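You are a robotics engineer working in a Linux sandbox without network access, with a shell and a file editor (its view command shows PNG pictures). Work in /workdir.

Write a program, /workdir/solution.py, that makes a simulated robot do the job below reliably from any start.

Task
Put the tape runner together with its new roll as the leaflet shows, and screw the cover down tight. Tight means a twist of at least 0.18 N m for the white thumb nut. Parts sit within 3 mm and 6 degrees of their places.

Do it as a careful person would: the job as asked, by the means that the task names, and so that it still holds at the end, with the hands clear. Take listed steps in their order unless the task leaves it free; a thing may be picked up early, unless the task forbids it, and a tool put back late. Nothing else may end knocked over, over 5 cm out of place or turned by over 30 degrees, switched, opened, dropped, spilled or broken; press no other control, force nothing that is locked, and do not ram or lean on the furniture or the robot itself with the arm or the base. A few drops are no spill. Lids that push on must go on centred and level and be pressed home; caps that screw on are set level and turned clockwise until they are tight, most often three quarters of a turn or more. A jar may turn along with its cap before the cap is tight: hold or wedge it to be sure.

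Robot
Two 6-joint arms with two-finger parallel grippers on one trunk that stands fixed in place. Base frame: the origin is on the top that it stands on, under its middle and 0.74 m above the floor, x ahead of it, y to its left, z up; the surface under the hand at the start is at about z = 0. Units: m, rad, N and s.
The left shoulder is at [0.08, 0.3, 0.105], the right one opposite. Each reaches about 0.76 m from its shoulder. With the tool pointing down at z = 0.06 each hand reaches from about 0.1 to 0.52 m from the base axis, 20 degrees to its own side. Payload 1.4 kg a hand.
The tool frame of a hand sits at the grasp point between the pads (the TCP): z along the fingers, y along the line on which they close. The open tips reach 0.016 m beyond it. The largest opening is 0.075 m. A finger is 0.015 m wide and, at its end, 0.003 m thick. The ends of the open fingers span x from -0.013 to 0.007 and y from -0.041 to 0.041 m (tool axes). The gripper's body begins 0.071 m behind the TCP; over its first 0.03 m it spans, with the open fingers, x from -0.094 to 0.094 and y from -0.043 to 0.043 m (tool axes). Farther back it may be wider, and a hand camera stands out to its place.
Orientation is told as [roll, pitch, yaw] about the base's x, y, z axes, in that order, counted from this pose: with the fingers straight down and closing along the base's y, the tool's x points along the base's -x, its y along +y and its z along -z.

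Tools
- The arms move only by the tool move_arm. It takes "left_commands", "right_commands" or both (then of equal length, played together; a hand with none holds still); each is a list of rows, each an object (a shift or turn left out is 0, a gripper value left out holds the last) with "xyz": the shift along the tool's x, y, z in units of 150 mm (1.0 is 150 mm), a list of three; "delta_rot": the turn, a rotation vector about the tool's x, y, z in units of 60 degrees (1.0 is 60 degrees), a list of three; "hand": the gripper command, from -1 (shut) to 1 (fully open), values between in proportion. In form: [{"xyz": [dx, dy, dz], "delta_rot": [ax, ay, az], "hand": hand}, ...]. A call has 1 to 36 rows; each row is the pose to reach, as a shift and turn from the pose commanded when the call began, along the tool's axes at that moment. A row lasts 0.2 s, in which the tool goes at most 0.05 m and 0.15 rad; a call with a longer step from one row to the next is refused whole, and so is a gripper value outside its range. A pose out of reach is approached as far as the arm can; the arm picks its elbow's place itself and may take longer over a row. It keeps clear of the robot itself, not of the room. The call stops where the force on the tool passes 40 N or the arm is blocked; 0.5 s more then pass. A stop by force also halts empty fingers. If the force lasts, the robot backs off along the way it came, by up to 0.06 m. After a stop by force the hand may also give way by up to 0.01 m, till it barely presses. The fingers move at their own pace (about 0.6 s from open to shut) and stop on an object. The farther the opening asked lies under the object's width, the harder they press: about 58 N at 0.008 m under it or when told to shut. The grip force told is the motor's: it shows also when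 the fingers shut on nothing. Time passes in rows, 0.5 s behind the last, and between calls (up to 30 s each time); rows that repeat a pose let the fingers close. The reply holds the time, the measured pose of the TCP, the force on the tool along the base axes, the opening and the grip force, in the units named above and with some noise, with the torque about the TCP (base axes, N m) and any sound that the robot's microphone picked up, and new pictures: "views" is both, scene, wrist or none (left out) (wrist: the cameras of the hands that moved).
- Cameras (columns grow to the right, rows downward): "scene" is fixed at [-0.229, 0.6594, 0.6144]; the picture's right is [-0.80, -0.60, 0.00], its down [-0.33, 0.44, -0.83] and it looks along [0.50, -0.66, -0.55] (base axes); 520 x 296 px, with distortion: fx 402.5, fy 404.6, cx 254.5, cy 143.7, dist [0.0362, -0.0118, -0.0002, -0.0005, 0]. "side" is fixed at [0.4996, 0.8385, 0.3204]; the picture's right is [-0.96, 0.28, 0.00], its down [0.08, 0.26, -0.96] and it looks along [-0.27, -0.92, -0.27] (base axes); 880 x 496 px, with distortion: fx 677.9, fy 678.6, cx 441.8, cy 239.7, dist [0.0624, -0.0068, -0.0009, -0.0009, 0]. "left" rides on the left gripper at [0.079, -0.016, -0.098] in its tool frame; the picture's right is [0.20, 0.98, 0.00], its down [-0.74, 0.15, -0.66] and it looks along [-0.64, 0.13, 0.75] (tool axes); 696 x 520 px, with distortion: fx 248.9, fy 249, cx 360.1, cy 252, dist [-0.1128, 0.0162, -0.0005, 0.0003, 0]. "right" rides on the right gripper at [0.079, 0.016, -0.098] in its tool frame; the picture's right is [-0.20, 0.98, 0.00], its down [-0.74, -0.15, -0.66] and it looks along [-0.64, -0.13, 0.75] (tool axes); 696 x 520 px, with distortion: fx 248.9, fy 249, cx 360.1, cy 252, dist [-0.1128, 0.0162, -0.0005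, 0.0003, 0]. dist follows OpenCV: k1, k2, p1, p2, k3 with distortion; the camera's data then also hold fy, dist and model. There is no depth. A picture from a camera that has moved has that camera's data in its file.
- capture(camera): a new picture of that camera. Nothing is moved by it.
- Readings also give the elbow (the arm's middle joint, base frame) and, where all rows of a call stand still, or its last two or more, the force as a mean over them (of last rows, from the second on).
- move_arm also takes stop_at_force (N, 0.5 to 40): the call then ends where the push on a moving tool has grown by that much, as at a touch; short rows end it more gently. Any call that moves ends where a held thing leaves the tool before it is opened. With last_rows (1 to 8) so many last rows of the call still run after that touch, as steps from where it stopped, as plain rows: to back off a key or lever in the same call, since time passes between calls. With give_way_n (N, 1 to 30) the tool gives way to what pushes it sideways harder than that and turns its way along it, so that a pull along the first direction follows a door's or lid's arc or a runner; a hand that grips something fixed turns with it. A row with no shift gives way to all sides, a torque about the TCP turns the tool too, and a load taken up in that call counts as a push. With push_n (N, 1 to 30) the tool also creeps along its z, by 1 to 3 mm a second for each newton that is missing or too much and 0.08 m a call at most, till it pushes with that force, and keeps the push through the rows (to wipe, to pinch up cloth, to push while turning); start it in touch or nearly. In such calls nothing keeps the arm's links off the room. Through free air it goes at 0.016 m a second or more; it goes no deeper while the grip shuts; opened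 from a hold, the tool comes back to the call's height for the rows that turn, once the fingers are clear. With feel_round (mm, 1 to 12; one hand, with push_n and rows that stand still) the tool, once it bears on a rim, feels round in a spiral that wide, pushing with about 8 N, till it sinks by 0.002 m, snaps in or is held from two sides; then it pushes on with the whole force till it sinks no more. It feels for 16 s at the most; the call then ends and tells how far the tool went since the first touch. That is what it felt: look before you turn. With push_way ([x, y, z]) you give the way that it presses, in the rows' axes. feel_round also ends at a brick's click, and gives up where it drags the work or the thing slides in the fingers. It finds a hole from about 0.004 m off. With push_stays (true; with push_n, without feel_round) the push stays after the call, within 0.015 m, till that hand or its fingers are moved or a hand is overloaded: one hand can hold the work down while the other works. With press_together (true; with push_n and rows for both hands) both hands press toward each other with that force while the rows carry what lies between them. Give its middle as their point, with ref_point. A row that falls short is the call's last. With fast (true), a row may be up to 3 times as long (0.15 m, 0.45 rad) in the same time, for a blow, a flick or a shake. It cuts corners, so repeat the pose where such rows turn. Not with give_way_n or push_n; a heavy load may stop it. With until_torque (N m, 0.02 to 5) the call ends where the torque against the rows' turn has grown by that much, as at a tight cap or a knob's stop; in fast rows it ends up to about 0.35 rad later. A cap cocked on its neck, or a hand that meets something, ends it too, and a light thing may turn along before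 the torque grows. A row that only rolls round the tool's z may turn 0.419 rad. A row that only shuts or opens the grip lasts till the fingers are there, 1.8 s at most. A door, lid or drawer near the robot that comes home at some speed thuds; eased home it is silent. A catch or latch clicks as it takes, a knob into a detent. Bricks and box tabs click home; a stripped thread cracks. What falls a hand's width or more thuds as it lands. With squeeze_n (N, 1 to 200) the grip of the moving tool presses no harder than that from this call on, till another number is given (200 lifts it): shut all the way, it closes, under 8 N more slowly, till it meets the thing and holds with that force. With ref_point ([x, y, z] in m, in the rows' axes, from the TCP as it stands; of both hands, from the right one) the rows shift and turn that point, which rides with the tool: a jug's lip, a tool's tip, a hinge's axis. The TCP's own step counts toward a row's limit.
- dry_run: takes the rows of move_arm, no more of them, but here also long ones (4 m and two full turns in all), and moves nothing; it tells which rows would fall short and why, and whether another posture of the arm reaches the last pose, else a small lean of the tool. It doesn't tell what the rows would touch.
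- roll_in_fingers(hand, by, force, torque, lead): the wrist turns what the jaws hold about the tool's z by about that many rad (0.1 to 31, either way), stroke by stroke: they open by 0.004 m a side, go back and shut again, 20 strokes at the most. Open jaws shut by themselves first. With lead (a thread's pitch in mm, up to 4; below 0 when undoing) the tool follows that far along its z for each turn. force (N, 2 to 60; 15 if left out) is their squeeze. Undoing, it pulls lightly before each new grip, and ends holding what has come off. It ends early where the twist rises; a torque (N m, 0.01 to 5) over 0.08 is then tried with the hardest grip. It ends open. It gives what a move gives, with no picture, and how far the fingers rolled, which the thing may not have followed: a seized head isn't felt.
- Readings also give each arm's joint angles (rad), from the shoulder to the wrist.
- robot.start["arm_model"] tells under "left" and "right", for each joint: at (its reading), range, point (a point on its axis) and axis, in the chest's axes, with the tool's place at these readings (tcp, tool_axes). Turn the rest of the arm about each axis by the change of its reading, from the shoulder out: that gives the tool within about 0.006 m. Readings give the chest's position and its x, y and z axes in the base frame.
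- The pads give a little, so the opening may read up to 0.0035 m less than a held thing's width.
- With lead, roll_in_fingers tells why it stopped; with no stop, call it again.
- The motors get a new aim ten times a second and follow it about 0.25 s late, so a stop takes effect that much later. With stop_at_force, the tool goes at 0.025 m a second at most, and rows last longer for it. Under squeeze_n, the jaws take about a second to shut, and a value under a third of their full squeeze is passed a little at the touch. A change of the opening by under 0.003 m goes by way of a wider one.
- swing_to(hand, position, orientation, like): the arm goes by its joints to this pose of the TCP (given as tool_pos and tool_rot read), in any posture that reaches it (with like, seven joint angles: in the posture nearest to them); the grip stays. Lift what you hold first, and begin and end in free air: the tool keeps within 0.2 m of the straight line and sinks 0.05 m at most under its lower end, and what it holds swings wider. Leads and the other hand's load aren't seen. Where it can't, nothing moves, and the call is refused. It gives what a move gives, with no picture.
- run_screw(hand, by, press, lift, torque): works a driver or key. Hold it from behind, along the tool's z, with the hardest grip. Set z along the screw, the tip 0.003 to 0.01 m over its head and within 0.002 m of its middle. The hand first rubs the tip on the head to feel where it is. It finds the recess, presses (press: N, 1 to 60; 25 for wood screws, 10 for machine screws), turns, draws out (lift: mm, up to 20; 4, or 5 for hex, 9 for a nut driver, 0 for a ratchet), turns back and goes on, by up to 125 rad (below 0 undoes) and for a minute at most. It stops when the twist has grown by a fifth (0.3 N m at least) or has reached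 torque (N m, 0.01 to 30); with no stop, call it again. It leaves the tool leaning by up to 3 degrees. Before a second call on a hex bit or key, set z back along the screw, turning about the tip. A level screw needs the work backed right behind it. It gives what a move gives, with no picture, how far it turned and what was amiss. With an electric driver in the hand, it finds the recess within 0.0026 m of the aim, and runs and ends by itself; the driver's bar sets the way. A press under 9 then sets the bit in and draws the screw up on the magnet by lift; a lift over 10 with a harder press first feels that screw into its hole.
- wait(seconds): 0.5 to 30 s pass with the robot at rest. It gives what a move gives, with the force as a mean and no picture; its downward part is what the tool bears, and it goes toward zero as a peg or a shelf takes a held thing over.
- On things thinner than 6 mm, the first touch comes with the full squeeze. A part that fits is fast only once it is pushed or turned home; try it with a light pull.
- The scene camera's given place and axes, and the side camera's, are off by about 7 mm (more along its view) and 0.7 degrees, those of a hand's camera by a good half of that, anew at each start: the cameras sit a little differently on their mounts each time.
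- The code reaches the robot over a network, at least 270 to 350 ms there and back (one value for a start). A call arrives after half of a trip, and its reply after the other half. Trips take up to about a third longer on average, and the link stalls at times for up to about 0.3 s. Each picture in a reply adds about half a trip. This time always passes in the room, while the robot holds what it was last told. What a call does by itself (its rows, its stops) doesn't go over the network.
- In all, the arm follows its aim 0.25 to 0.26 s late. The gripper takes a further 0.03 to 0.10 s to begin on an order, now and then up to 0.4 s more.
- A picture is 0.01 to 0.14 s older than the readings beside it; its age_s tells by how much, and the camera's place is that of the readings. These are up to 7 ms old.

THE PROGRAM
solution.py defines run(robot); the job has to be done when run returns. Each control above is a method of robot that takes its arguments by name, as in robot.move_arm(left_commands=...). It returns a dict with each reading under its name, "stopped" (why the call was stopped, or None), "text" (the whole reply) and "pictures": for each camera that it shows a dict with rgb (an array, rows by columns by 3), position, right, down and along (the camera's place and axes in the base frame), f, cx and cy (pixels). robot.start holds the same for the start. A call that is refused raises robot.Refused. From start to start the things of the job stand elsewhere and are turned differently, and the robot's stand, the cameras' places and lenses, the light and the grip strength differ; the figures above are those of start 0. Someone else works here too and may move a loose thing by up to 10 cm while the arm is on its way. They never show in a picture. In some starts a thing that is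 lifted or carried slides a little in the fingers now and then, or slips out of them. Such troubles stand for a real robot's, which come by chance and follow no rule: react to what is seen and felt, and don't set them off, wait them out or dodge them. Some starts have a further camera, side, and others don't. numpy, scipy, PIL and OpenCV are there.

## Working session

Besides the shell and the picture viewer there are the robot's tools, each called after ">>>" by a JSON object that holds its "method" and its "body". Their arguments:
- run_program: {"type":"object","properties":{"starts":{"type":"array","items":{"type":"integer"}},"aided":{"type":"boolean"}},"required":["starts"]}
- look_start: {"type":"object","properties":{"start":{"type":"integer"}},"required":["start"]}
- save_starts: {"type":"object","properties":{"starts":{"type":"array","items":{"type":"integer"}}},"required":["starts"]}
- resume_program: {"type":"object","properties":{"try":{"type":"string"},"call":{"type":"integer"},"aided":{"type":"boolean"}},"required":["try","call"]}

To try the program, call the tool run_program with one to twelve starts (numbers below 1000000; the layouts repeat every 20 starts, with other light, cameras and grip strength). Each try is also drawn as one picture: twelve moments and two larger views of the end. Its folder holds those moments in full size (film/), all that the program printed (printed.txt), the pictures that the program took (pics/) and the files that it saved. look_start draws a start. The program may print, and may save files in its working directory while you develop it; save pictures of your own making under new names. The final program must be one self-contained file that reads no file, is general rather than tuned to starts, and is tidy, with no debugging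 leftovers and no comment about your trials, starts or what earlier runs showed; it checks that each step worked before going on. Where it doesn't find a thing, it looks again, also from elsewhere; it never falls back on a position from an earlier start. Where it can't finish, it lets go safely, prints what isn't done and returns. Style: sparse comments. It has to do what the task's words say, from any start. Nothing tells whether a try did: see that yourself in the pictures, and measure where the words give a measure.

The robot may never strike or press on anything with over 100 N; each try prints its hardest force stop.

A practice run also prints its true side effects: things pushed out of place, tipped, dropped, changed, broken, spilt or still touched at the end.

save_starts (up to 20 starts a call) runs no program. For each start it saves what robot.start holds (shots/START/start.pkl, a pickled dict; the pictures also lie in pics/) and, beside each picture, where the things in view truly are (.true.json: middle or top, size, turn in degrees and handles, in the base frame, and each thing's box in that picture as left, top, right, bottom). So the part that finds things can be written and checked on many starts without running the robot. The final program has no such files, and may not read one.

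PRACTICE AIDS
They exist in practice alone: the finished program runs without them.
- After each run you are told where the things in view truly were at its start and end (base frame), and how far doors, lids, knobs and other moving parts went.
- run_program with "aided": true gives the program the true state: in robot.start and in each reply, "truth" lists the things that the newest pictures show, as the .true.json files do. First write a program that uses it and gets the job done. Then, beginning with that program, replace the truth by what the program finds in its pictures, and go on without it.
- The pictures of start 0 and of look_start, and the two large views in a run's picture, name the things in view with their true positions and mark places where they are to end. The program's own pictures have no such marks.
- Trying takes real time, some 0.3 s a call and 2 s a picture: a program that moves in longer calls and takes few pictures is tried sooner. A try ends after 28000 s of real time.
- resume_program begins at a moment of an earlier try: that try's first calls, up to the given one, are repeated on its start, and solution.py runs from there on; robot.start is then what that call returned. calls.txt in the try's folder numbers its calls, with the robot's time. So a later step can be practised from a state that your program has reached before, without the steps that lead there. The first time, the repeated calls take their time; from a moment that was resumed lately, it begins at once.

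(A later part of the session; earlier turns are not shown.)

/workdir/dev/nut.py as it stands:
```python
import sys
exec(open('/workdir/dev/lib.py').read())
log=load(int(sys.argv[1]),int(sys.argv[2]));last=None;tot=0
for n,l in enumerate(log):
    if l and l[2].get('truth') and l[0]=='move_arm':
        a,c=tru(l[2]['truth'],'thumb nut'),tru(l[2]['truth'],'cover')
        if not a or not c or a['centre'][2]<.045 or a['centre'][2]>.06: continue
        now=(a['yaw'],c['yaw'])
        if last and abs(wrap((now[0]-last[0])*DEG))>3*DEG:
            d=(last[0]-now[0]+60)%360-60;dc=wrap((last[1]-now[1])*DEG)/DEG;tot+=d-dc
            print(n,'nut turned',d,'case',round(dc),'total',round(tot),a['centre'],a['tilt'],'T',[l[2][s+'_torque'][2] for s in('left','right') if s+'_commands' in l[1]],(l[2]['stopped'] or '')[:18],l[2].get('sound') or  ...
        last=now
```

View /tmp/a.png

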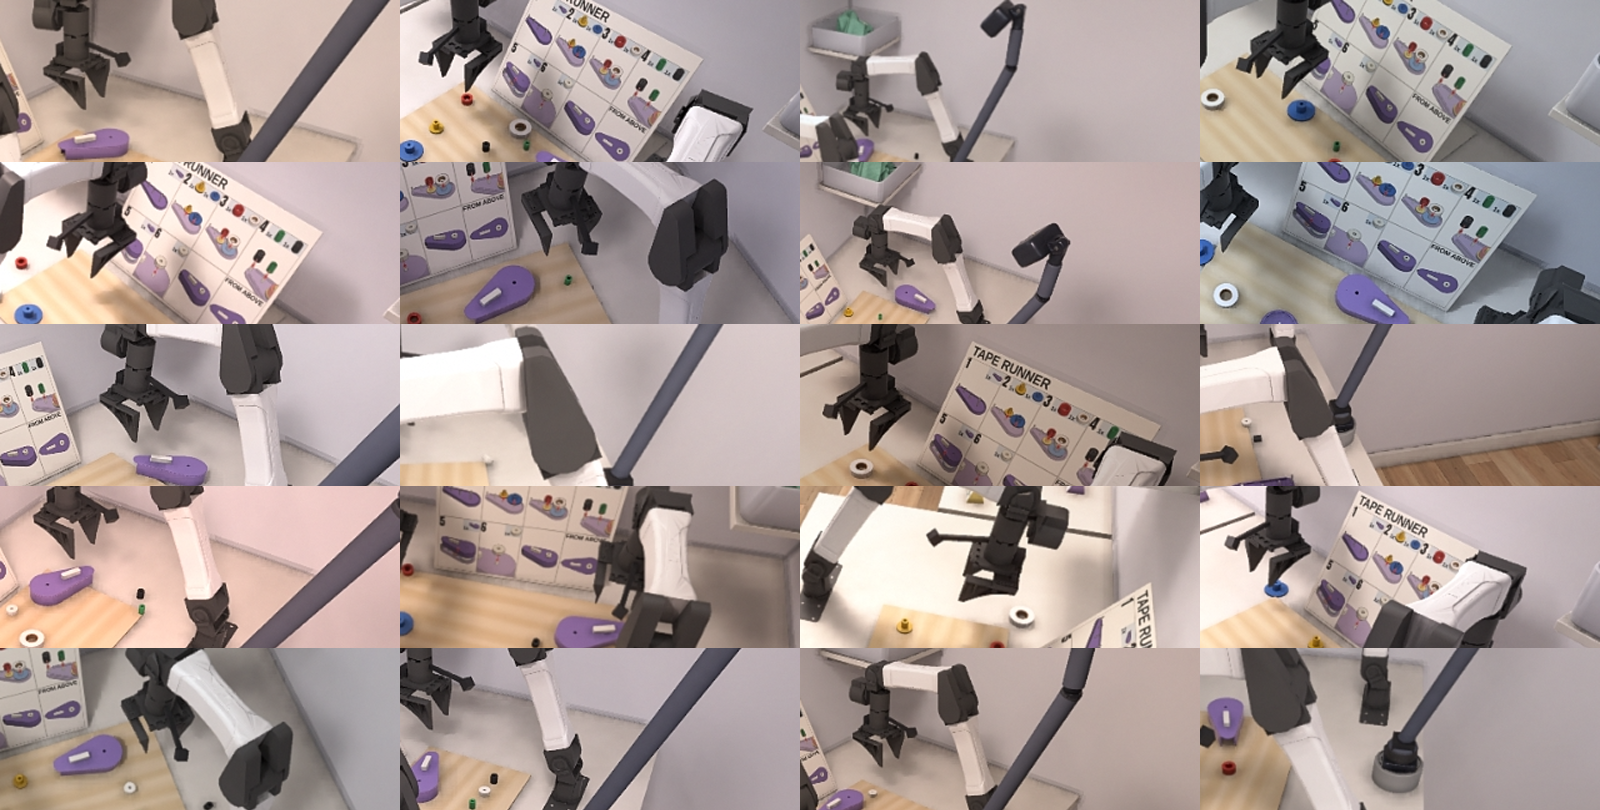

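>>> {"method": "run_program", "body": {"starts": [62,63,65,66,67,68,69,71,73,75,76,77], "aided": true}}

```text
start 62: the program ran to its end; ended at 659 s after 329 calls; force stops 0; side effects: none; picture: runs/024_start62/film.png
truly, at the start (base frame, m): tape runner case middle [0.223, -0.006, 0.033], turned -47.0 degrees; large drive wheel middle [0.301, 0.399, 0.013], turned -77.0 degrees; small drive wheel middle [0.305, 0.126, 0.021], turned -55.0 degrees; new tape roll middle [0.199, 0.199, 0.012], turned -53.0 degrees; red winding spool middle [0.504, 0.148, 0.016], turned 95.0 degrees; black nose roller middle [0.234, -0.303, 0.01], turned -92.0 degrees; green guide roller middle [0.223, -0.161, 0.018], turned -169.0 degrees; tape runner cover middle [0.424, -0.2, 0.031], turned -65.0 degrees; white thumb nut middle [0.295, -0.176, 0.015], turned -114.0 degrees; runner project board middle [0.362, 0.036, 0.004], turned -91.0 degrees; leaflet middle [0.638, 0.027, 0.133], turned -89.0 degrees
truly, at the end (base frame, m): tape runner case middle [0.322, -0.029, 0.033], turned -137.0 degrees; large drive wheel middle [0.29, -0.059, 0.026], turned 130.0 degrees; small drive wheel middle [0.328, -0.024, 0.026], turned -147.0 degrees; new tape roll middle [0.291, -0.06, 0.026], turned 129.0 degrees; red winding spool middle [0.327, -0.025, 0.026], turned -12.0 degrees; black nose roller middle [0.382, 0.027, 0.023], turned -122.0 degrees; green guide roller middle [0.36, -0.001, 0.023], turned 100.0 degrees; tape runner cover middle [0.322, -0.029, 0.035], turned -137.0 degrees; white thumb nut middle [0.29, -0.058, 0.051], turned 109.0 degrees; runner project board middle [0.362, 0.036, 0.004], turned -91.0 degrees
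The thumb nut takes 0.31 N m more than in running down.
Setback: the thumb nut is not seen to be down and tight.
The thumb nut takes 0.41 N m more than in running down.
The tape runner is put together and its cover is screwed down tight.
calls 329 pics 95 cpu 61

start 63: the program ran to its end; ended at 773 s after 408 calls; force stops 0; side effects: none; picture: runs/024_start63/film.png
truly, at the start (base frame, m): tape runner case middle [0.217, 0.188, 0.033], turned -1.0 degrees; large drive wheel middle [0.471, 0.277, 0.021], turned -107.0 degrees; small drive wheel middle [0.327, 0.079, 0.021], turned -60.0 degrees; new tape roll middle [0.339, 0.436, 0.016], turned 28.0 degrees; red winding spool middle [0.41, 0.113, 0.016], turned 86.0 degrees; black nose roller middle [0.271, -0.071, 0.018], turned 19.0 degrees; green guide roller middle [0.45, 0.146, 0.018], turned -44.0 degrees; tape runner cover middle [0.373, -0.061, 0.031], turned -86.0 degrees; white thumb nut middle [0.286, -0.193, 0.007], turned 51.0 degrees; runner project board middle [0.363, 0.214, 0.004], turned -90.0 degrees; leaflet middle [0.633, 0.186, 0.133], turned -93.0 degrees
truly, at the end (base frame, m): tape runner case middle [0.269, 0.046, 0.033], turned -82.0 degrees; large drive wheel middle [0.275, 0.003, 0.026], turned -158.0 degrees; small drive wheel middle [0.268, 0.053, 0.026], turned -74.0 degrees; new tape roll middle [0.275, 0.003, 0.026], turned -54.0 degrees; red winding spool middle [0.268, 0.053, 0.026], turned 34.0 degrees; green guide roller middle [0.267, 0.093, 0.023], turned -125.0 degrees; tape runner cover middle [0.269, 0.046, 0.035], turned -82.0 degrees; white thumb nut middle [0.275, 0.003, 0.051], turned 58.0 degrees; runner project board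 middle [0.363, 0.214, 0.004], turned -90.0 degrees; leaflet middle [0.633, 0.186, 0.133], turned -93.0 degrees
The thumb nut takes 0.32 N m more than in running down.
The tape runner is put together and its cover is screwed down tight.
calls 408 pics 110 cpu 59

start 65: the program ran to its end; ended at 661 s after 349 calls; force stops 0; side effects: none; picture: runs/024_start65/film.png
truly, at the start (base frame, m): tape runner case middle [0.207, 0.072, 0.033], turned -6.0 degrees; large drive wheel middle [0.209, 0.26, 0.021], turned 115.0 degrees; small drive wheel middle [0.423, 0.232, 0.021], turned -145.0 degrees; new tape roll middle [0.281, 0.41, 0.008], turned -27.0 degrees; red winding spool middle [0.395, 0.112, 0.016], turned -145.0 degrees; black nose roller middle [0.174, -0.205, 0.018], turned -169.0 degrees; green guide roller middle [0.362, -0.236, 0.018], turned 76.0 degrees; tape runner cover middle [0.378, -0.075, 0.031], turned -74.0 degrees; white thumb nut middle [0.252, -0.097, 0.015], turned 80.0 degrees; runner project board middle [0.321, 0.019, 0.004], turned -91.0 degrees; leaflet middle [0.585, 0.04, 0.133], turned -90.0 degrees
truly, at the end (base frame, m): tape runner case middle [0.241, 0.011, 0.033], turned -97.0 degrees; large drive wheel middle [0.236, -0.033, 0.026], turned 49.0 degrees; small drive wheel middle [0.242, 0.017, 0.026], turned 149.0 degrees; new tape roll middle [0.236, -0.034, 0.026], turned -138.0 degrees; red winding spool middle [0.242, 0.017, 0.026], turned 149.0 degrees; black nose roller middle [0.251, 0.091, 0.023], turned -118.0 degrees; green guide roller middle [0.252, 0.056, 0.023], turned 115.0 degrees; tape runner cover middle [0.241, 0.01, 0.035], turned -97.0 degrees; white thumb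 nut middle [0.236, -0.033, 0.051], turned -6.0 degrees; runner project board middle [0.321, 0.019, 0.004], turned -91.0 degrees
Setback: the right hand was stopped: stopped in row 12 (right hand): the held thing left the tool; the commanded pose is now the measured one.
The nose roller has slipped out.
The thumb nut takes 0.33 N m more than in running down.
The tape runner is put together and its cover is screwed down tight.
calls 349 pics 107 cpu 63

start 66: the program ran to its end; ended at 866 s after 421 calls; force stops 0; side effects: none; picture: runs/024_start66/film.png
truly, at the start (base frame, m): tape runner case middle [0.205, 0.052, 0.031], turned 8.0 degrees; large drive wheel middle [0.366, 0.253, 0.021], turned -118.0 degrees; small drive wheel middle [0.501, -0.164, 0.021], turned 169.0 degrees; new tape roll middle [0.244, 0.239, 0.016], turned 46.0 degrees; red winding spool middle [0.426, 0.163, 0.016], turned -70.0 degrees; black nose roller middle [0.348, -0.066, 0.018], turned 1.0 degrees; green guide roller middle [0.385, -0.2, 0.018], turned -50.0 degrees; tape runner cover middle [0.315, -0.347, 0.023], turned -8.0 degrees; white thumb nut middle [0.3, -0.113, 0.015], turned -128.0 degrees; runner project board middle [0.375, 0.0, 0.004], turned -90.0 degrees; leaflet middle [0.635, -0.01, 0.133], turned -90.0 degrees
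truly, at the end (base frame, m): tape runner case middle [0.237, 0.079, 0.033], turned -35.0 degrees; large drive wheel middle [0.273, 0.053, 0.026], turned 131.0 degrees; small drive wheel middle [0.231, 0.083, 0.026], turned 104.0 degrees; new tape roll middle [0.273, 0.053, 0.026], turned -139.0 degrees; red winding spool middle [0.232, 0.083, 0.026], turned 150.0 degrees; black nose roller middle [0.17, 0.126, 0.023], turned -80.0 degrees; green guide roller middle [0.202, 0.11, 0.023], turned -115.0 degrees; tape runner cover middle [0.237, 0.079, 0.035], turned -35.0 degrees; white thumb nut middle [0.273, 0.054, 0.051], turned 110.0 degrees; runner project board middle [0.375, 0.0, 0.004], turned -90.0 degrees
Setback: row 1 steps farther than a row can; nothing moved.
Setback: row 1 steps farther than a row can; nothing moved.
Setback: the thumb nut is out of reach.
Setback: the thumb nut is out of reach.
Setback: the thumb nut is out of reach.
Setback: the thumb nut is out of reach.
Setback: the thumb nut is out of reach.
Setback: the thumb nut is out of reach.
Not done: tightening the thumb nut
calls 419 pics 122 cpu 81

start 67: the program ran to its end; ended at 762 s after 384 calls; force stops 0; side effects: none; picture: runs/024_start67/film.png
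truly, at the start (base frame, m): tape runner case middle [0.282, 0.084, 0.033], turned 12.0 degrees; large drive wheel middle [0.402, 0.34, 0.017], turned -138.0 degrees; small drive wheel middle [0.22, 0.261, 0.017], turned -107.0 degrees; new tape roll middle [0.336, 0.232, 0.016], turned 131.0 degrees; red winding spool middle [0.251, 0.326, 0.012], turned -39.0 degrees; black nose roller middle [0.153, -0.316, 0.01], turned 166.0 degrees; green guide roller middle [0.366, -0.106, 0.018], turned -23.0 degrees; tape runner cover middle [0.466, -0.066, 0.031], turned 83.0 degrees; white thumb nut middle [0.251, -0.235, 0.015], turned -71.0 degrees; runner project board middle [0.37, 0.014, 0.004], turned -91.0 degrees; leaflet middle [0.635, -0.01, 0.133], turned -90.0 degrees
truly, at the end (base frame, m): tape runner case middle [0.252, 0.052, 0.033], turned 29.0 degrees; large drive wheel middle [0.291, 0.072, 0.026], turned 28.0 degrees; small drive wheel middle [0.246, 0.049, 0.026], turned 87.0 degrees; new tape roll middle [0.291, 0.071, 0.026], turned 28.0 degrees; red winding spool middle [0.246, 0.049, 0.026], turned 110.0 degrees; black nose roller middle [0.18, 0.013, 0.023], turned -105.0 degrees; tape runner cover middle [0.252, 0.052, 0.035], turned 29.0 degrees; white thumb nut middle [0.29, 0.073, 0.051], turned -93.0 degrees; runner project board middle [0.37, 0.014, 0.004], turned -91.0 degrees
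Setback: the right hand was stopped: stopped in row 16 (right hand): the held thing left the tool; the commanded pose is now the measured one.
The nose roller has slipped out.
The thumb nut takes 0.30 N m more than in running down.
Setback: the thumb nut is not seen to be down and tight.
The thumb nut takes 0.33 N m more than in running down.
The tape runner is put together and its cover is screwed down tight.
calls 384 pics 120 cpu 75

start 68: the program ran to its end; ended at 694 s after 343 calls; force stops 0; side effects: none; picture: runs/024_start68/film.png
truly, at the start (base frame, m): tape runner case middle [0.212, -0.008, 0.032], turned 18.0 degrees; large drive wheel middle [0.399, 0.293, 0.02], turned 60.0 degrees; small drive wheel middle [0.412, -0.041, 0.021], turned 178.0 degrees; new tape roll middle [0.357, 0.161, 0.016], turned -16.0 degrees; red winding spool middle [0.229, 0.178, 0.016], turned -121.0 degrees; black nose roller middle [0.47, 0.054, 0.018], turned 67.0 degrees; green guide roller middle [0.429, -0.116, 0.018], turned -132.0 degrees; tape runner cover middle [0.359, -0.35, 0.028], turned -142.0 degrees; white thumb nut middle [0.182, -0.142, 0.007], turned 5.0 degrees; runner project board middle [0.37, -0.01, 0.004], turned -90.0 degrees; leaflet middle [0.636, -0.018, 0.133], turned -91.0 degrees
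truly, at the end (base frame, m): tape runner case middle [0.281, -0.032, 0.033], turned -101.0 degrees; large drive wheel middle [0.273, -0.075, 0.026], turned -70.0 degrees; small drive wheel middle [0.282, -0.025, 0.026], turned -177.0 degrees; new tape roll middle [0.272, -0.076, 0.026], turned -72.0 degrees; red winding spool middle [0.282, -0.025, 0.026], turned -147.0 degrees; black nose roller middle [0.296, 0.048, 0.023], turned 9.0 degrees; green guide roller middle [0.295, 0.012, 0.023], turned -128.0 degrees; tape runner cover middle [0.281, -0.032, 0.035], turned -101.0 degrees; white thumb nut middle [0.273, -0.075, 0.051], turned -10.0 degrees; runner project board middle [0.37, -0.01, 0.004], turned -90.0 degrees
The thumb nut takes 0.39 N m more than in running down.
The tape runner is put together and its cover is screwed down tight.
calls 343 pics 103 cpu 59

start 69: the program ran to its end; ended at 543 s after 358 calls; force stops 0; side effects: none; picture: runs/024_start69/film.png
truly, at the start (base frame, m): tape runner case middle [0.225, 0.055, 0.033], turned 15.0 degrees; large drive wheel middle [0.434, 0.206, 0.021], turned 4.0 degrees; small drive wheel middle [0.357, 0.191, 0.021], turned 5.0 degrees; new tape roll middle [0.242, 0.289, 0.016], turned 24.0 degrees; red winding spool middle [0.33, 0.245, 0.016], turned -132.0 degrees; black nose roller middle [0.271, 0.172, 0.018], turned 39.0 degrees; green guide roller middle [0.427, -0.113, 0.018], turned -13.0 degrees; tape runner cover middle [0.439, 0.014, 0.031], turned 75.0 degrees; white thumb nut middle [0.223, -0.218, 0.012], turned 7.0 degrees; runner project board middle [0.363, 0.088, 0.004], turned -88.0 degrees; leaflet middle [0.632, 0.108, 0.133], turned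 -90.0 degrees
truly, at the end (base frame, m): tape runner case middle [0.293, 0.012, 0.033], turned 57.0 degrees; large drive wheel middle [0.316, 0.048, 0.026], turned -29.0 degrees; small drive wheel middle [0.289, 0.006, 0.026], turned -43.0 degrees; new tape roll middle [0.315, 0.047, 0.026], turned -69.0 degrees; red winding spool middle [0.288, 0.006, 0.026], turned 165.0 degrees; black nose roller middle [0.249, -0.057, 0.023], turned -53.0 degrees; green guide roller middle [0.263, -0.025, 0.023], turned 14.0 degrees; tape runner cover middle [0.293, 0.011, 0.036], turned 57.0 degrees; white thumb nut middle [0.223, -0.218, 0.011], turned 7.0 degrees; runner project board middle [0.363, 0.088, 0.004], turned -88.0 degrees
Setback: the cover does not go on.
Setback: the cover does not go on.
Setback: there is no way to get on.
Setback: there is no way to get on.
Setback: there is no way to get on.
Setback: there is no way to get on.
Setback: there is no way to get on.
Setback: there is no way to get on.
Setback: there is no way to get on.
Setback: there is no way to get on.
Not done: fitting the thumb nut, tightening the thumb nut
calls 358 pics 150 cpu 74

start 71: the program ran to its end; ended at 790 s after 408 calls; force stops 0; side effects: none; picture: runs/024_start71/film.png
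truly, at the start (base frame, m): tape runner case middle [0.237, 0.167, 0.033], turned 12.0 degrees; large drive wheel middle [0.427, 0.337, 0.021], turned -82.0 degrees; small drive wheel middle [0.216, 0.413, 0.018], turned 164.0 degrees; new tape roll middle [0.43, 0.22, 0.016], turned 118.0 degrees; red winding spool middle [0.364, 0.51, 0.008], turned -15.0 degrees; black nose roller middle [0.208, -0.021, 0.009], turned -92.0 degrees; green guide roller middle [0.359, 0.264, 0.018], turned 98.0 degrees; tape runner cover middle [0.445, 0.029, 0.031], turned -90.0 degrees; white thumb nut middle [0.227, -0.082, 0.015], turned -157.0 degrees; runner project board middle [0.37, 0.14, 0.004], turned -90.0 degrees; leaflet middle [0.631, 0.165, 0.133], turned -91.0 degrees
truly, at the end (base frame, m): tape runner case middle [0.28, -0.001, 0.033], turned -65.0 degrees; large drive wheel middle [0.299, -0.041, 0.026], turned -147.0 degrees; small drive wheel middle [0.278, 0.005, 0.026], turned 130.0 degrees; new tape roll middle [0.299, -0.04, 0.026], turned 68.0 degrees; red winding spool middle [0.278, 0.005, 0.026], turned -140.0 degrees; black nose roller middle [0.246, 0.073, 0.023], turned 150.0 degrees; green guide roller middle [0.265, 0.043, 0.023], turned 51.0 degrees; tape runner cover middle [0.28, -0.002, 0.035], turned -65.0 degrees; white thumb nut middle [0.299, -0.041, 0.051], turned 170.0 degrees; runner project board middle [0.37, 0.14, 0.004], turned -90.0 degrees; leaflet middle [0.631, 0.165, 0.133], turned -91.0 degrees
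The thumb nut takes 0.36 N m more than in running down.
The tape runner is put together and its cover is screwed down tight.
calls 408 pics 116 cpu 62

start 73: the program ran to its end; ended at 871 s after 454 calls; force stops 0; side effects: none; picture: runs/024_start73/film.png
truly, at the start (base frame, m): tape runner case middle [0.188, -0.047, 0.033], turned 159.0 degrees; large drive wheel middle [0.309, 0.181, 0.021], turned -99.0 degrees; small drive wheel middle [0.214, 0.194, 0.021], turned 92.0 degrees; new tape roll middle [0.163, 0.102, 0.013], turned -149.0 degrees; red winding spool middle [0.459, 0.201, 0.016], turned -157.0 degrees; black nose roller middle [0.32, -0.15, 0.018], turned 100.0 degrees; green guide roller middle [0.162, -0.143, 0.01], turned -142.0 degrees; tape runner cover middle [0.367, -0.277, 0.031], turned 106.0 degrees; white thumb nut middle [0.27, -0.156, 0.015], turned -115.0 degrees; runner project board middle [0.32, -0.06, 0.004], turned -90.0 degrees; leaflet middle [0.587, -0.068, 0.133], turned -88.0 degrees
truly, at the end (base frame, m): tape runner case middle [0.233, 0.037, 0.033], turned 26.0 degrees; large drive wheel middle [0.273, 0.055, 0.026], turned -148.0 degrees; small drive wheel middle [0.227, 0.033, 0.026], turned 13.0 degrees; new tape roll middle [0.273, 0.055, 0.026], turned 143.0 degrees; red winding spool middle [0.227, 0.033, 0.026], turned -177.0 degrees; black nose roller middle [0.16, 0.001, 0.023], turned 97.0 degrees; green guide roller middle [0.19, 0.02, 0.023], turned -131.0 degrees; tape runner cover middle [0.233, 0.036, 0.035], turned 26.0 degrees; white thumb nut middle [0.273, 0.056, 0.051], turned -155.0 degrees; runner project board middle [0.32, -0.059, 0.004], turned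 -90.0 degrees; leaflet middle [0.589, -0.073, 0.133], turned -88.0 degrees
The thumb nut takes 0.42 N m more than in running down.
The tape runner is put together and its cover is screwed down tight.
calls 454 pics 128 cpu 81

start 75: the program ran to its end; ended at 74 s after 24 calls; force stops 0; side effects: none; picture: runs/024_start75/film.png
truly, at the start (base frame, m): tape runner case middle [0.161, -0.012, 0.031], turned -93.0 degrees; large drive wheel middle [0.486, 0.354, 0.013], turned -49.0 degrees; small drive wheel middle [0.421, 0.117, 0.021], turned -165.0 degrees; new tape roll middle [0.345, 0.055, 0.016], turned -79.0 degrees; red winding spool middle [0.291, 0.155, 0.016], turned 86.0 degrees; black nose roller middle [0.164, -0.138, 0.009], turned -94.0 degrees; green guide roller middle [0.257, -0.003, 0.018], turned -110.0 degrees; tape runner cover middle [0.28, -0.241, 0.031], turned 80.0 degrees; white thumb nut middle [0.174, -0.249, 0.012], turned -125.0 degrees; runner project board middle [0.322, 0.024, 0.004], turned -89.0 degrees; leaflet middle [0.59, 0.039, 0.133], turned -89.0 degrees
truly, at the end (base frame, m): tape runner case middle [0.161, -0.012, 0.031], turned -93.0 degrees; large drive wheel middle [0.486, 0.354, 0.013], turned -49.0 degrees; small drive wheel middle [0.421, 0.117, 0.021], turned -165.0 degrees; new tape roll middle [0.345, 0.055, 0.016], turned -79.0 degrees; red winding spool middle [0.291, 0.155, 0.016], turned 86.0 degrees; black nose roller middle [0.164, -0.138, 0.009], turned -94.0 degrees; green guide roller middle [0.257, -0.003, 0.018], turned -110.0 degrees; tape runner cover middle [0.28, -0.241, 0.031], turned 80.0 degrees; white thumb nut middle [0.174, -0.249, 0.012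], turned -125.0 degrees; runner project board middle [0.322, 0.024, 0.004], turned -89.0 degrees
Setback: no clear way for the left hand.
Setback: no clear way for the left hand.
Setback: no clear way for the left hand.
Setback: no clear way for the left hand.
Setback: no clear way for the left hand.
Setback: no clear way for the left hand.
Setback: no clear way for the left hand.
Setback: no clear way for the left hand.
Not done: fitting the small wheel, fitting the large wheel, fitting the spool, fitting the tape roll, fitting the guide roller, fitting the nose roller, fitting
calls 24 pics 4 cpu 37

start 76: the program ran to its end; ended at 661 s after 324 calls; force stops 0; side effects: none; picture: runs/024_start76/film.png
truly, at the start (base frame, m): tape runner case middle [0.197, -0.037, 0.031], turned -12.0 degrees; large drive wheel middle [0.214, 0.279, 0.019], turned -28.0 degrees; small drive wheel middle [0.444, 0.103, 0.021], turned 36.0 degrees; new tape roll middle [0.355, 0.186, 0.016], turned 84.0 degrees; red winding spool middle [0.231, 0.089, 0.016], turned -168.0 degrees; black nose roller middle [0.241, -0.315, 0.01], turned 21.0 degrees; green guide roller middle [0.27, -0.144, 0.018], turned -91.0 degrees; tape runner cover middle [0.445, -0.071, 0.031], turned -90.0 degrees; white thumb nut middle [0.342, -0.147, 0.015], turned -118.0 degrees; runner project board middle [0.37, 0.04, 0.004], turned -90.0 degrees; leaflet middle [0.634, 0.102, 0.133], turned -91.0 degrees
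truly, at the end (base frame, m): tape runner case middle [0.294, -0.042, 0.033], turned -112.0 degrees; large drive wheel middle [0.277, -0.082, 0.026], turned 100.0 degrees; small drive wheel middle [0.296, -0.035, 0.026], turned -17.0 degrees; new tape roll middle [0.278, -0.082, 0.026], turned 1.0 degrees; red winding spool middle [0.296, -0.035, 0.026], turned 155.0 degrees; black nose roller middle [0.324, 0.033, 0.023], turned 146.0 degrees; green guide roller middle [0.316, -0.001, 0.023], turned -83.0 degrees; tape runner cover middle [0.294, -0.042, 0.035], turned -112.0 degrees; white thumb nut middle [0.277, -0.082, 0.051], turned -180.0 degrees; runner project board middle [0.369, 0.04, 0.004], turned -90.0 degrees
The thumb nut takes 0.32 N m more than in running down.
The tape runner is put together and its cover is screwed down tight.
calls 324 pics 100 cpu 63

start 77: the program ran to its end; ended at 693 s after 355 calls; force stops 0; side effects: none; picture: runs/024_start77/film.png
truly, at the start (base frame, m): tape runner case middle [0.214, -0.02, 0.033], turned -37.0 degrees; large drive wheel middle [0.168, 0.149, 0.02], turned -157.0 degrees; small drive wheel middle [0.364, 0.192, 0.021], turned 79.0 degrees; new tape roll middle [0.319, 0.309, 0.008], turned -133.0 degrees; red winding spool middle [0.332, 0.128, 0.016], turned -157.0 degrees; black nose roller middle [0.234, -0.267, 0.018], turned 51.0 degrees; green guide roller middle [0.24, -0.153, 0.018], turned 61.0 degrees; tape runner cover middle [0.387, -0.197, 0.031], turned 103.0 degrees; white thumb nut middle [0.235, -0.211, 0.015], turned 11.0 degrees; leaflet middle [0.582, -0.079, 0.133], turned -89.0 degrees; runner project board middle [0.312, -0.042, 0.004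], turned -91.0 degrees
truly, at the end (base frame, m): tape runner case middle [0.205, 0.023, 0.033], turned 51.0 degrees; large drive wheel middle [0.233, 0.057, 0.026], turned 118.0 degrees; small drive wheel middle [0.201, 0.018, 0.026], turned 11.0 degrees; new tape roll middle [0.233, 0.056, 0.026], turned -156.0 degrees; red winding spool middle [0.201, 0.019, 0.026], turned 135.0 degrees; black nose roller middle [0.154, -0.04, 0.023], turned 119.0 degrees; green guide roller middle [0.172, -0.01, 0.023], turned 54.0 degrees; tape runner cover middle [0.205, 0.023, 0.035], turned 51.0 degrees; white thumb nut middle [0.233, 0.057, 0.051], turned -4.0 degrees; runner project board middle [0.312, -0.042, 0.004], turned -91.0 degrees; yellow gift box middle [0.32, 0.718, 0.035], turned -81.0 degrees; leaflet middle [0.582, -0.079, 0.133], turned -89.0 degrees
The thumb nut takes 0.35 N m more than in running down.
The tape runner is put together and its cover is screwed down tight.
calls 355 pics 101 cpu 62
```

```bash
cd /workdir; cat > dev/tr.sh <<'E'
#!/bin/bash
# tr.sh RUN START FROM TO : trace lines by call number
awk -v a=$3 -v b=$4 '{ if (match($0,/^(#|   )[0-9]+/)) { n=substr($0,RSTART,RLENGTH); gsub(/[# ]/,"",n); n=n+0 } if (n>=a && n<=b) print }' /workdir/runs/$(printf %03d $1)_start$2/trace.txt | sed -E 's/  +/ /g; s/\[ /[/g; s/ \]/]/g; s/; the commanded.*//' | cut -c1-${5:-170}
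E
cat > dev/ov.sh <<'E'
#!/bin/bash
grep -v '^   [0-9]' /workdir/runs/$(printf %03d $1)_start$2/trace.txt | grep -v -E 'line_up| hold | release | present |step$| take |recover| pick |fit_part' | cut -c1-110
E
chmod +x dev/*.sh; dev/ov.sh 24 66 | tail -42; dev/tr.sh 24 66 372 402
```

```text
#0 survey
#8 take_case
   plan case cost1.9 left pitch -2->0 yaw -83->-10 to [288.  63.   8.] 2.0s
#15 put_down left .
#21 take_part small wheel
   plan small wheel cost1.3 right pitch -8->-8 yaw 19->49 to [293.  -5.  13.] 1.2s
#40 take_part large wheel
   plan large wheel cost1.2 left pitch -0->0 yaw -13->-12 to [318.  39.  13.] 1.3s
#58 take_part spool
   plan spool cost1.4 left pitch -0->-0 yaw 12->-33 to [293.  -5.  18.] 1.2s
#75 take_part tape roll
   plan tape roll cost1.3 left pitch -0->-0 yaw 9->10 to [317.  38.  18.] 1.7s
#96 take_part guide roller
   plan guide roller cost1.1 right pitch -0->0 yaw 25->55 to [269. -38.  13.] 1.5s
#120 take_part nose roller
   plan nose roller cost0.8 right pitch -0->0 yaw 37->52 to [256. -71.  13.] 2.5s
#137 take_part cover
   plan cover cost1.0 right pitch -0->-0 yaw -9->60 to [318.  38.  13.] 0.0s
#165 take_part thumb nut
   plan thumb nut cost1.3 right pitch -8->-8 yaw 36->51 to [318.  38.  50.] 2.5s
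#188 tighten
#306 snug left [316.  45.  44.] . 0.0400
Setback: row 1 steps farther than a row can; nothing moved.
#345 tighten
#358 snug left [295.  45.  42.] . 0.0600
Setback: row 1 steps farther than a row can; nothing moved.
#406 tighten
Setback: the thumb nut is out of reach.
#408 tighten
Setback: the thumb nut is out of reach.
#410 tighten
Setback: the thumb nut is out of reach.
#412 tighten
Setback: the thumb nut is out of reach.
#414 tighten
Setback: the thumb nut is out of reach.
#416 tighten
Setback: the thumb nut is out of reach.
#418 stand_clear
Not done: tightening the thumb nut
 372 mv l n7 at [272. 60. 145.] short [-0.7 1.3 0.2] [0.1 0.2 -0.3] F[1.8 -1.2 1.1] T-0.04 w43.3 
 373 see cover False q0.03 sc0.02 sh0.91 su2 d[0. 0. 0.] [0. 0. 0.] tilt0.3 misfit [1.1 0. -0.] [-0.1 0.2 -0.]
 374 mv l n25 at [234. 13. 144.] short [-1.2 -0.4 1.] [-0.3 0. -0.9] F[0.2 0. -0.6] T0.02 w43.3 
 376 mv l n15 at [261. 52. 147.] short [0.7 -0.4 0.2] [-0.4 0.1 0.2] F[1.4 -2.4 1.8] T0.00 w43.3 
 378 mv l n10 at [381. 270. 139.] short [-0.8 -0.2 0.6] [-0. 0.4 0.] F[-2.6 0.8 -0.7] T-0.01 w75.1 
 380 mv l n7 at [220. 340. 140.] short [-0.1 -0.4 -0.1] [-0. 0.2 -0.5] F[2.1 -0.2 0.7] T0.00 w75.1 
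 381 mv r n7 at [379. -267. 140.] short [1. -2.6 -0.5] [-0.4 0.2 -0.3] F[-1.3 -1.6 -1.3] T0.00 w74.7 
 383 mv r n7 at [220. -339. 141.] short [-0.4 -1.3 -0.7] [0.1 0.2 0.] F[1.5 0.7 0.9] T-0.01 w74.7 
 384 mv l n12 at [358. 119. 140.] short [2.2 1. -0.5] [-0.1 -0.3 0.] F[-1.7 1.6 -0.6] T-0.02 w75.1 
 386 mv l n12 at [221. 339. 139.] short [-0.9 0.6 0.5] [0. 0.2 -0.2] F[-0.4 -0.6 -0.3] T0.02 w75.1 
 387 mv r n12 at [360. -120. 141.] short [0.3 0.2 -0.8] [-0.1 -0. 0.1] F[-2. -1.4 -0.9] T-0.01 w74.7 
 389 mv r n12 at [221. -340. 140.] short [-1.2 0.4 0.3] [0.1 0.2 0.2] F[-0.6 1.2 -0.4] T0.00 w74.7 
 390 mv l n4 at [248. 420. 140.] short [1.8 0.5 -0.3] [0.1 -0.2 -0.] F[1.1 0.2 0.6] T-0.03 w75.1 
 392 mv l n4 at [222. 340. 139.] short [-1.8 0.3 0.5] [0.2 0.4 -0.] F[1.6 1. -0.1] T0.00 w75.1 
 393 mv r n4 at [249. -421. 140.] short [1.4 0.8 0.2] [-0.1 -0.3 0.2] F[-1.7 1.8 -1.5] T0.01 w74.7 
 395 mv r n4 at [222. -340. 140.] short [-1.6 0.1 -0.2] [-0. 0. -0.3] F[1.5 -0.3 0.9] T-0.02 w74.7 
 396 mv l n4 at [201. 290. 140.] short [-0.9 -0. -0.2] [0.2 0.3 -0.2] F[0.3 0.6 0.6] T0.02 w75.1 
 398 mv l n4 at [218. 340. 140.] short [2.4 -0.3 -0.1] [0.1 -0.5 0.1] F[-1.2 0. -1.8] T-0.04 w75.1 
 399 mv r n4 at [202. -289. 140.] short [-1.5 -0.9 0.] [-0.1 0.2 0.3] F[0.7 -1.4 0.8] T-0.03 w74.7 
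 401 mv r n4 at [218. -339. 140.] short [1.9 -0.7 0.4] [-0.1 -0.2 -0.4] F[0.1 0.1 -1.4] T0.00 w74.7 
 402 mv l n12 at [289. 101. 141.] short [0.9 -0.6 -0.8] [-0.1 -0.1 -0.4] F[-0.5 1. -0.8] T0.00 w75.1 
```

```bash
cd /workdir; dev/tr.sh 24 66 296 371 | grep -v 'grip (0.0' | sed -E 's/ d\[[^]]*\] \[[^]]*\]//'; dev/tr.sh 24 66 402 407; cd dev; python nut.py 24 66 | tail -22
```

```text
 296 mv l n1 at [316. 46. 65.] short [0.2 0.2 -0.5] [-0. -0. 0.] F[0.4 0.2 2.] T0.00 w26.2 
 298 mv l n21 at [314. 43. 66.] short [0.4 0. 0.7] [0. -0. 0.4] F[1.5 -2.3 0.] T0.00 w42.9 
 299 see cover True q0.98 sc0.69 sh0.68 su0 tilt0.6 misfit [1.1 -0. -0.] [-0.1 0.2 -0.]
 299 see thumb nut True q0.99 sc0.63 sh1.00 su1 tilt1.8 misfit [0. 0.7 -5.3] [1.7 0.5 0.]
 300 grip (0,) -> 26.2 F[-1.8 1.7 0.] 
 301 mv l n22 at [314. 46. 66.] short [3.5 0.6 -3.7] [0.5 -0.1 -49.] F[-0.5 -0.4 0.9] T-0.05 w26.2 stopped in row 17 (left hand): the torque grew by the amount asked
 302 mv l n1 at [314. 46. 66.] short [-0. -0.1 0.1] [-0. 0. -0.] F[-0.6 -0.6 0.9] T-0.04 w26.2 
 304 mv l n14 at [314. 43. 65.] short [-0.3 -0.1 1.4] [-0.1 -0.1 -0.2] F[1.4 -1.6 0.1] T0.01 w43.4 
 305 see cover True q0.97 sc0.66 sh0.68 su0 tilt0.6 misfit [1.1 -0. -0.] [-0.1 0.2 -0.]
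 305 see thumb nut True q0.98 sc0.66 sh1.00 su0 tilt1.8 misfit [-0. 0.7 -5.7] [1.9 0.4 0.]
 306 grip (0,) -> 26.7 F[-0.4 1. 0.3] 
#306 snug left [316. 45. 44.] . 0.0400
 307 mv l n1 at [313. 43. 65.] short [1.1 0.8 -5.6] [0.1 -0.1 0.] F[2.7 -1. 13.9] T-0.03 w26.7 
 308 mv l n1 at [312. 42. 64.] short [1.7 1.9 -5.6] [0.4 -0.3 -2.1] F[-0.6 1.9 11.1] T0.26 w26.7 
 309 mv l n1 at [310. 41. 64.] short [3.5 3.1 -6.2] [1. -1. -2.2] F[0.2 0.7 11.6] T0.26 w26.7 
 310 mv l n1 at [309. 41. 64.] short [4.8 3.9 -6.6] [0.9 -1. -2.2] F[-0.2 -0.7 12.8] T0.15 w26.6 
 311 mv l n1 at [307. 41. 64.] short [6.1 4.4 -7.2] [1.1 -1.6 -2.7] F[-0.4 -1.1 11.4] T0.22 w26.6 
 312 mv l n1 at [304. 42. 64.] short [9.3 3.5 -7.5] [1.2 -1.9 -2.6] F[-1.7 -1. 13.3] T0.16 w26.6 
 313 mv l n1 at [301. 43. 64.] short [12.5 3. -7.9] [0.8 -2.9 -2.9] F[-1. -2.3 12.8] T0.26 w26.6 
 314 mv l n1 at [299. 44. 64.] short [14.1 2.1 -8.3] [0.7 -3.3 -3.4] F[-4. -1.8 13.4] T0.22 w26.3 
 315 mv l n1 at [297. 46. 64.] short [17. 0.1 -8.7] [0.2 -3.9 -3.2] F[-3.9 -3.3 14.8] T0.24 w26.3 
 316 mv l n1 at [295. 46. 65.] short [1.2 0.5 -1.5] [0.1 -0.2 -0.2] F[-2.4 1.4 1.3] T0.01 w26.3 
Setback: row 1 steps farther than a row can; nothing moved.
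#317 recover left
 318 mv l n5 at [296. 45. 97.] short [-0.3 0.5 2.8] [0.1 0.2 0.] F[0.1 0. -0.8] T-0.02 w43.3 
#318 recover right
 319 mv r n1 at [217. -339. 137.] short [2. -0.4 1.3] [-0.2 -0.2 -0.] F[1.5 -0.1 0.] T0.00 w37.3 
#319 step
 320 mv l n12 at [286. 43. 145.] short [-0.3 1. 0.] [0.2 0.1 0.2] F[-0.4 0. -0.3] T-0.03 w43.3 
 321 see cover False q0.03 sc0.02 sh0.90 su0 tilt0.6 misfit [1.1 -0. -0.] [-0.1 0.2 -0.]
 322 mv l n15 at [293. 28. 147.] short [0.8 -0.5 0.7] [-0.3 -0. -0.4] F[-1.3 1.6 -1.7] T-0.02 w43.3 
 324 mv l n15 at [299. -1. 132.] short [0.4 0.7 0.3] [0.3 0. -0.2] F[0.9 -0.7 -0.3] T0.03 w43.3 
 326 mv l n22 at [380. 269. 140.] short [-0.1 1.1 -0.1] [-0.2 -0.1 0.4] F[1.6 -0.4 0.3] T0.02 w74.9 
 328 mv l n7 at [222. 340. 139.] short [-1.7 -0.3 0.6] [-0.2 0.5 -0.4] F[1.4 -0.2 1.] T-0.02 w74.9 
 329 mv r n7 at [378. -270. 139.] short [1.7 -0.2 0.9] [-0.4 -0. 0.1] F[-1.9 -0.1 -1.7] T0.04 w74.7 
 331 mv r n7 at [220. -339. 139.] short [-0.2 -0.7 1.3] [-0.2 -0.2 0.3] F[1.8 -0.8 0.8] T-0.02 w74.7 
 332 mv l n12 at [359. 120. 140.] short [0.6 -0.2 -0.1] [-0. -0.2 0.1] F[2.7 -2.2 1.7] T0.03 w74.9 
 334 mv l n12 at [222. 340. 140.] short [-2.4 0.2 0.3] [-0.1 0.4 0.] F[1.5 0. 0.4] T0.00 w74.9 
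 335 mv r n12 at [359. -120. 141.] short [1.2 -0.3 -1.5] [-0.3 -0.3 0.] F[-2.2 -1.3 -0.3] T-0.01 w74.7 
 337 mv r n12 at [221. -341. 139.] short [-1.3 1. 0.8] [-0.2 0.4 0.2] F[1.5 0.1 1.1] T-0.03 w74.7 
 338 mv l n4 at [248. 421. 140.] short [2.2 -0.5 0.3] [0.1 -0.4 -0.3] F[-1. -0.5 -1.6] T0.04 w74.9 
 340 mv l n4 at [221. 341. 139.] short [-1.3 -0.6 0.7] [0.1 0.2 0.4] F[1.9 -0.5 1.3] T-0.03 w74.9 
 341 mv r n4 at [248. -420. 139.] short [2.3 0.5 0.6] [0.1 -0.3 0.2] F[-1.1 1.6 -1.3] T-0.01 w74.7 
 343 mv r n4 at [221. -339. 140.] short [-0.5 -1.1 -0.] [-0.1 0.2 -0.2] F[1.5 -1. 1.4] T0.01 w74.7 
 344 mv l n4 at [202. 290. 140.] short [-1.6 0.4 0.3] [-0. 0.3 -0.1] F[1.5 -0.6 0.9] T-0.02 w74.9 
 345 detect cover [251. 36. 35.] tilt0.7
#345 tighten
 346 mv l n11 at [287. 50. 90.] short [1.1 -1.7 -0.1] [-0.3 -0.3 0.4] F[-1.4 1. -0.8] T-0.01 w44.1 
 347 see cover True q0.98 sc0.72 sh0.62 su6 tilt0.6 misfit [1.1 0. -0.] [-0.1 0.2 -0.1]
 347 see thumb nut True q1.00 sc0.69 sh0.90 su7 tilt1.1 misfit [0.5 0.2 -5.5] [1.4 1. 0.]
 348 mv l n3 at [293. 44. 66.] short [0.4 -0.3 -0.] [-0.3 -0.2 0.2] F[-2. 2.2 -0.2] T-0.02 w44.1 
 349 see cover True q0.98 sc0.78 sh0.56 su2 tilt0.4 misfit [1.1 0. -0.] [-0.1 0.2 -0.1]
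 349 see thumb nut True q0.99 sc0.66 sh1.00 su0 tilt1.4 misfit [0.5 0.3 -5.6] [1.2 1.3 0.]
 350 grip (0,) -> 26.2 F[2.7 -0.7 1.2] 
 351 mv l n22 at [293. 43. 65.] short [4.2 3.3 -3.6] [-0.1 -0.4 -148.1] F[2.9 -1.6 3.9] T-0.07 w26.2 stopped in row 4 (left hand): the torque grew by the amount asked
 352 mv l n1 at [293. 43. 65.] short [-0. -0. -0.] [0. -0. -0.1] F[1.7 -1.4 2.6] T-0.05 w26.2 
 354 mv l n1 at [294. 44. 64.] short [0. -0.2 1.1] [-0.1 -0.1 -0.2] F[1.7 -1.1 1.] T-0.01 w42.9 
 355 see cover True q0.99 sc0.80 sh0.57 su1 tilt0.3 misfit [1.1 0. 0.] [-0.1 0.2 -0.1]
 355 see thumb nut True q0.97 sc0.63 sh1.00 su0 tilt1.5 misfit [0.5 0.3 -5.6] [0.9 1.6 0.]
 356 mv l n1 at [293. 44. 64.] short [-0.4 -0.2 1.3] [-0.1 -0. -0.2] F[0.8 -0.5 0.2] T-0.01 w42.9 
 357 mv l n1 at [293. 44. 64.] short [-0.4 -0.2 1.3] [-0.1 -0. -0.2] F[1.9 -0.4 0.4] T-0.04 w42.9 
 358 grip (0,) -> 26.3 F[-1. 0.9 0.2] 
#358 snug left [295. 45. 42.] . 0.0600
 359 mv l n1 at [293. 44. 63.] short [0.2 -0.2 -5.8] [0.3 -0. -0.2] F[3.3 -0.9 13.] T0.00 w26.3 
 360 mv l n1 at [292. 43. 63.] short [0.6 0.5 -5.9] [0.5 -0.4 -3.3] F[0.4 1.1 10.7] T0.35 w26.3 
 361 mv l n1 at [289. 43. 63.] short [3.9 1.3 -6.4] [0.5 -1. -3.2] F[-1.3 1.8 10.8] T0.35 w26.2 
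 362 mv l n1 at [288. 43. 63.] short [4.8 1.7 -7.] [0.4 -1.3 -3.2] F[0.7 0.7 10.3] T0.34 w26.2 
 363 mv l n1 at [285. 44. 62.] short [7.9 0.8 -7.1] [0.5 -1.8 -2.9] F[-2.4 -0.5 11.2] T0.19 w26.2 
 364 mv l n1 at [283. 44. 62.] short [10.2 0.6 -7.6] [0. -2.4 -3.3] F[-2.3 0.1 10.2] T0.31 w26.2 
 365 mv l n1 at [280. 47. 63.] short [12.7 -1.2 -8.1] [-0.3 -3. -3.7] F[-1.5 -0.6 11.2] T0.35 w26.2 
 366 mv l n1 at [279. 50. 63.] short [14.3 -4.2 -8.7] [-0.8 -3.3 -3.3] F[-1.7 -1.5 11.3] T0.21 w26.2 
 367 mv l n1 at [276. 52. 62.] short [17.1 -6.1 -8.8] [-1.6 -3.7 -3.7] F[-4.9 2.5 12.5] T0.36 w26.3 
 368 mv l n1 at [275. 53. 63.] short [1.4 -0.8 -1.3] [0.1 -0.3 -0.] F[-2.5 1.3 0.6] T-0.02 w26.3 
Setback: row 1 steps farther than a row can; nothing moved.
#369 recover left
 370 mv l n5 at [275. 51. 98.] short [0.3 1. 1.5] [0.1 0.1 -0.2] F[0.3 0.3 -0.2] T0.00 w43.3 
#370 recover right
 371 mv r n1 at [221. -339. 140.] short [-0.1 -0.4 0.3] [-0. -0.1 -0.] F[0.9 -0.7 -0.7] T-0.03 w74.7 
#371 step
 402 mv l n12 at [289. 101. 141.] short [0.9 -0.6 -0.8] [-0.1 -0.1 -0.4] F[-0.5 1. -0.8] T0.00 w75.1 
 404 mv l n12 at [222. 339. 140.] short [-1.9 0.6 -0.3] [-0.1 0.1 0.3] F[1. -0.4 0.6] T-0.03 w75.1 
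 405 mv r n12 at [290. -100. 140.] short [-0.2 -0.1 0.2] [0.1 0. 0.2] F[-0.4 -1.2 -1.4] T-0.01 w74.7 
 406 detect cover [239. 86. 29.] tilt0.6
#406 tighten
Setback: the thumb nut is out of reach.
#406 recover left
 407 mv l n1 at [222. 340. 140.] short [-0. 0.1 0.1] [0. -0. 0.] F[-0.7 -0.2 -0.3] T0.02 w75.1 
#407 recover right
262 nut turned 149.0 case 2 total 1333 [0.313, 0.044, 0.053] 0 T [0.03]  
270 nut turned 149.0 case 1 total 1481 [0.313, 0.045, 0.053] 0 T [0.06]  
276 nut turned 149.0 case 0 total 1630 [0.313, 0.045, 0.052] 0 T [0.04]  
282 nut turned 149.0 case 1 total 1778 [0.312, 0.045, 0.052] 0 T [0.09]  
288 nut turned 149.0 case 1 total 1926 [0.312, 0.045, 0.052] 0 T [0.0]  
295 nut turned 149.0 case 0 total 2075 [0.312, 0.046, 0.051] 0 T [0.02]  
301 nut turned 101.0 case 0 total 2176 [0.311, 0.046, 0.051] 0 T [-0.05] stopped in row 17  
308 nut turned 5.0 case 2 total 2179 [0.311, 0.045, 0.051] 0 T [0.26]  
309 nut turned 7.0 case 4 total 2182 [0.309, 0.044, 0.051] 0 T [0.26]  
310 nut turned 7.0 case 2 total 2187 [0.307, 0.043, 0.051] 0 T [0.15]  
311 nut turned 6.0 case 4 total 2189 [0.305, 0.042, 0.051] 0 T [0.22]  
312 nut turned 8.0 case 7 total 2190 [0.301, 0.042, 0.051] 0 T [0.16]  
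313 nut turned 6.0 case 5 total 2191 [0.298, 0.043, 0.051] 0 T [0.26]  
314 nut turned 6.0 case 5 total 2192 [0.295, 0.044, 0.051] 0 T [0.22]  
315 nut turned 7.0 case 6 total 2193 [0.292, 0.046, 0.051] 0 T [0.24]  
361 nut turned 7.0 case 6 total 2194 [0.287, 0.045, 0.051] 0 T [0.35]  
362 nut turned 7.0 case 3 total 2198 [0.286, 0.045, 0.051] 0 T [0.34]  
363 nut turned 8.0 case 8 total 2198 [0.282, 0.045, 0.051] 0 T [0.19]  
364 nut turned 7.0 case 6 total 2199 [0.28, 0.046, 0.051] 0 T [0.31]  
365 nut turned 7.0 case 6 total 2200 [0.277, 0.048, 0.051] 0 T [0.35]  
366 nut turned 8.0 case 8 total 2200 [0.275, 0.051, 0.051] 0 T [0.21]  
367 nut turned 6.0 case 7 total 2199 [0.273, 0.054, 0.051] 0 T [0.36]  
```

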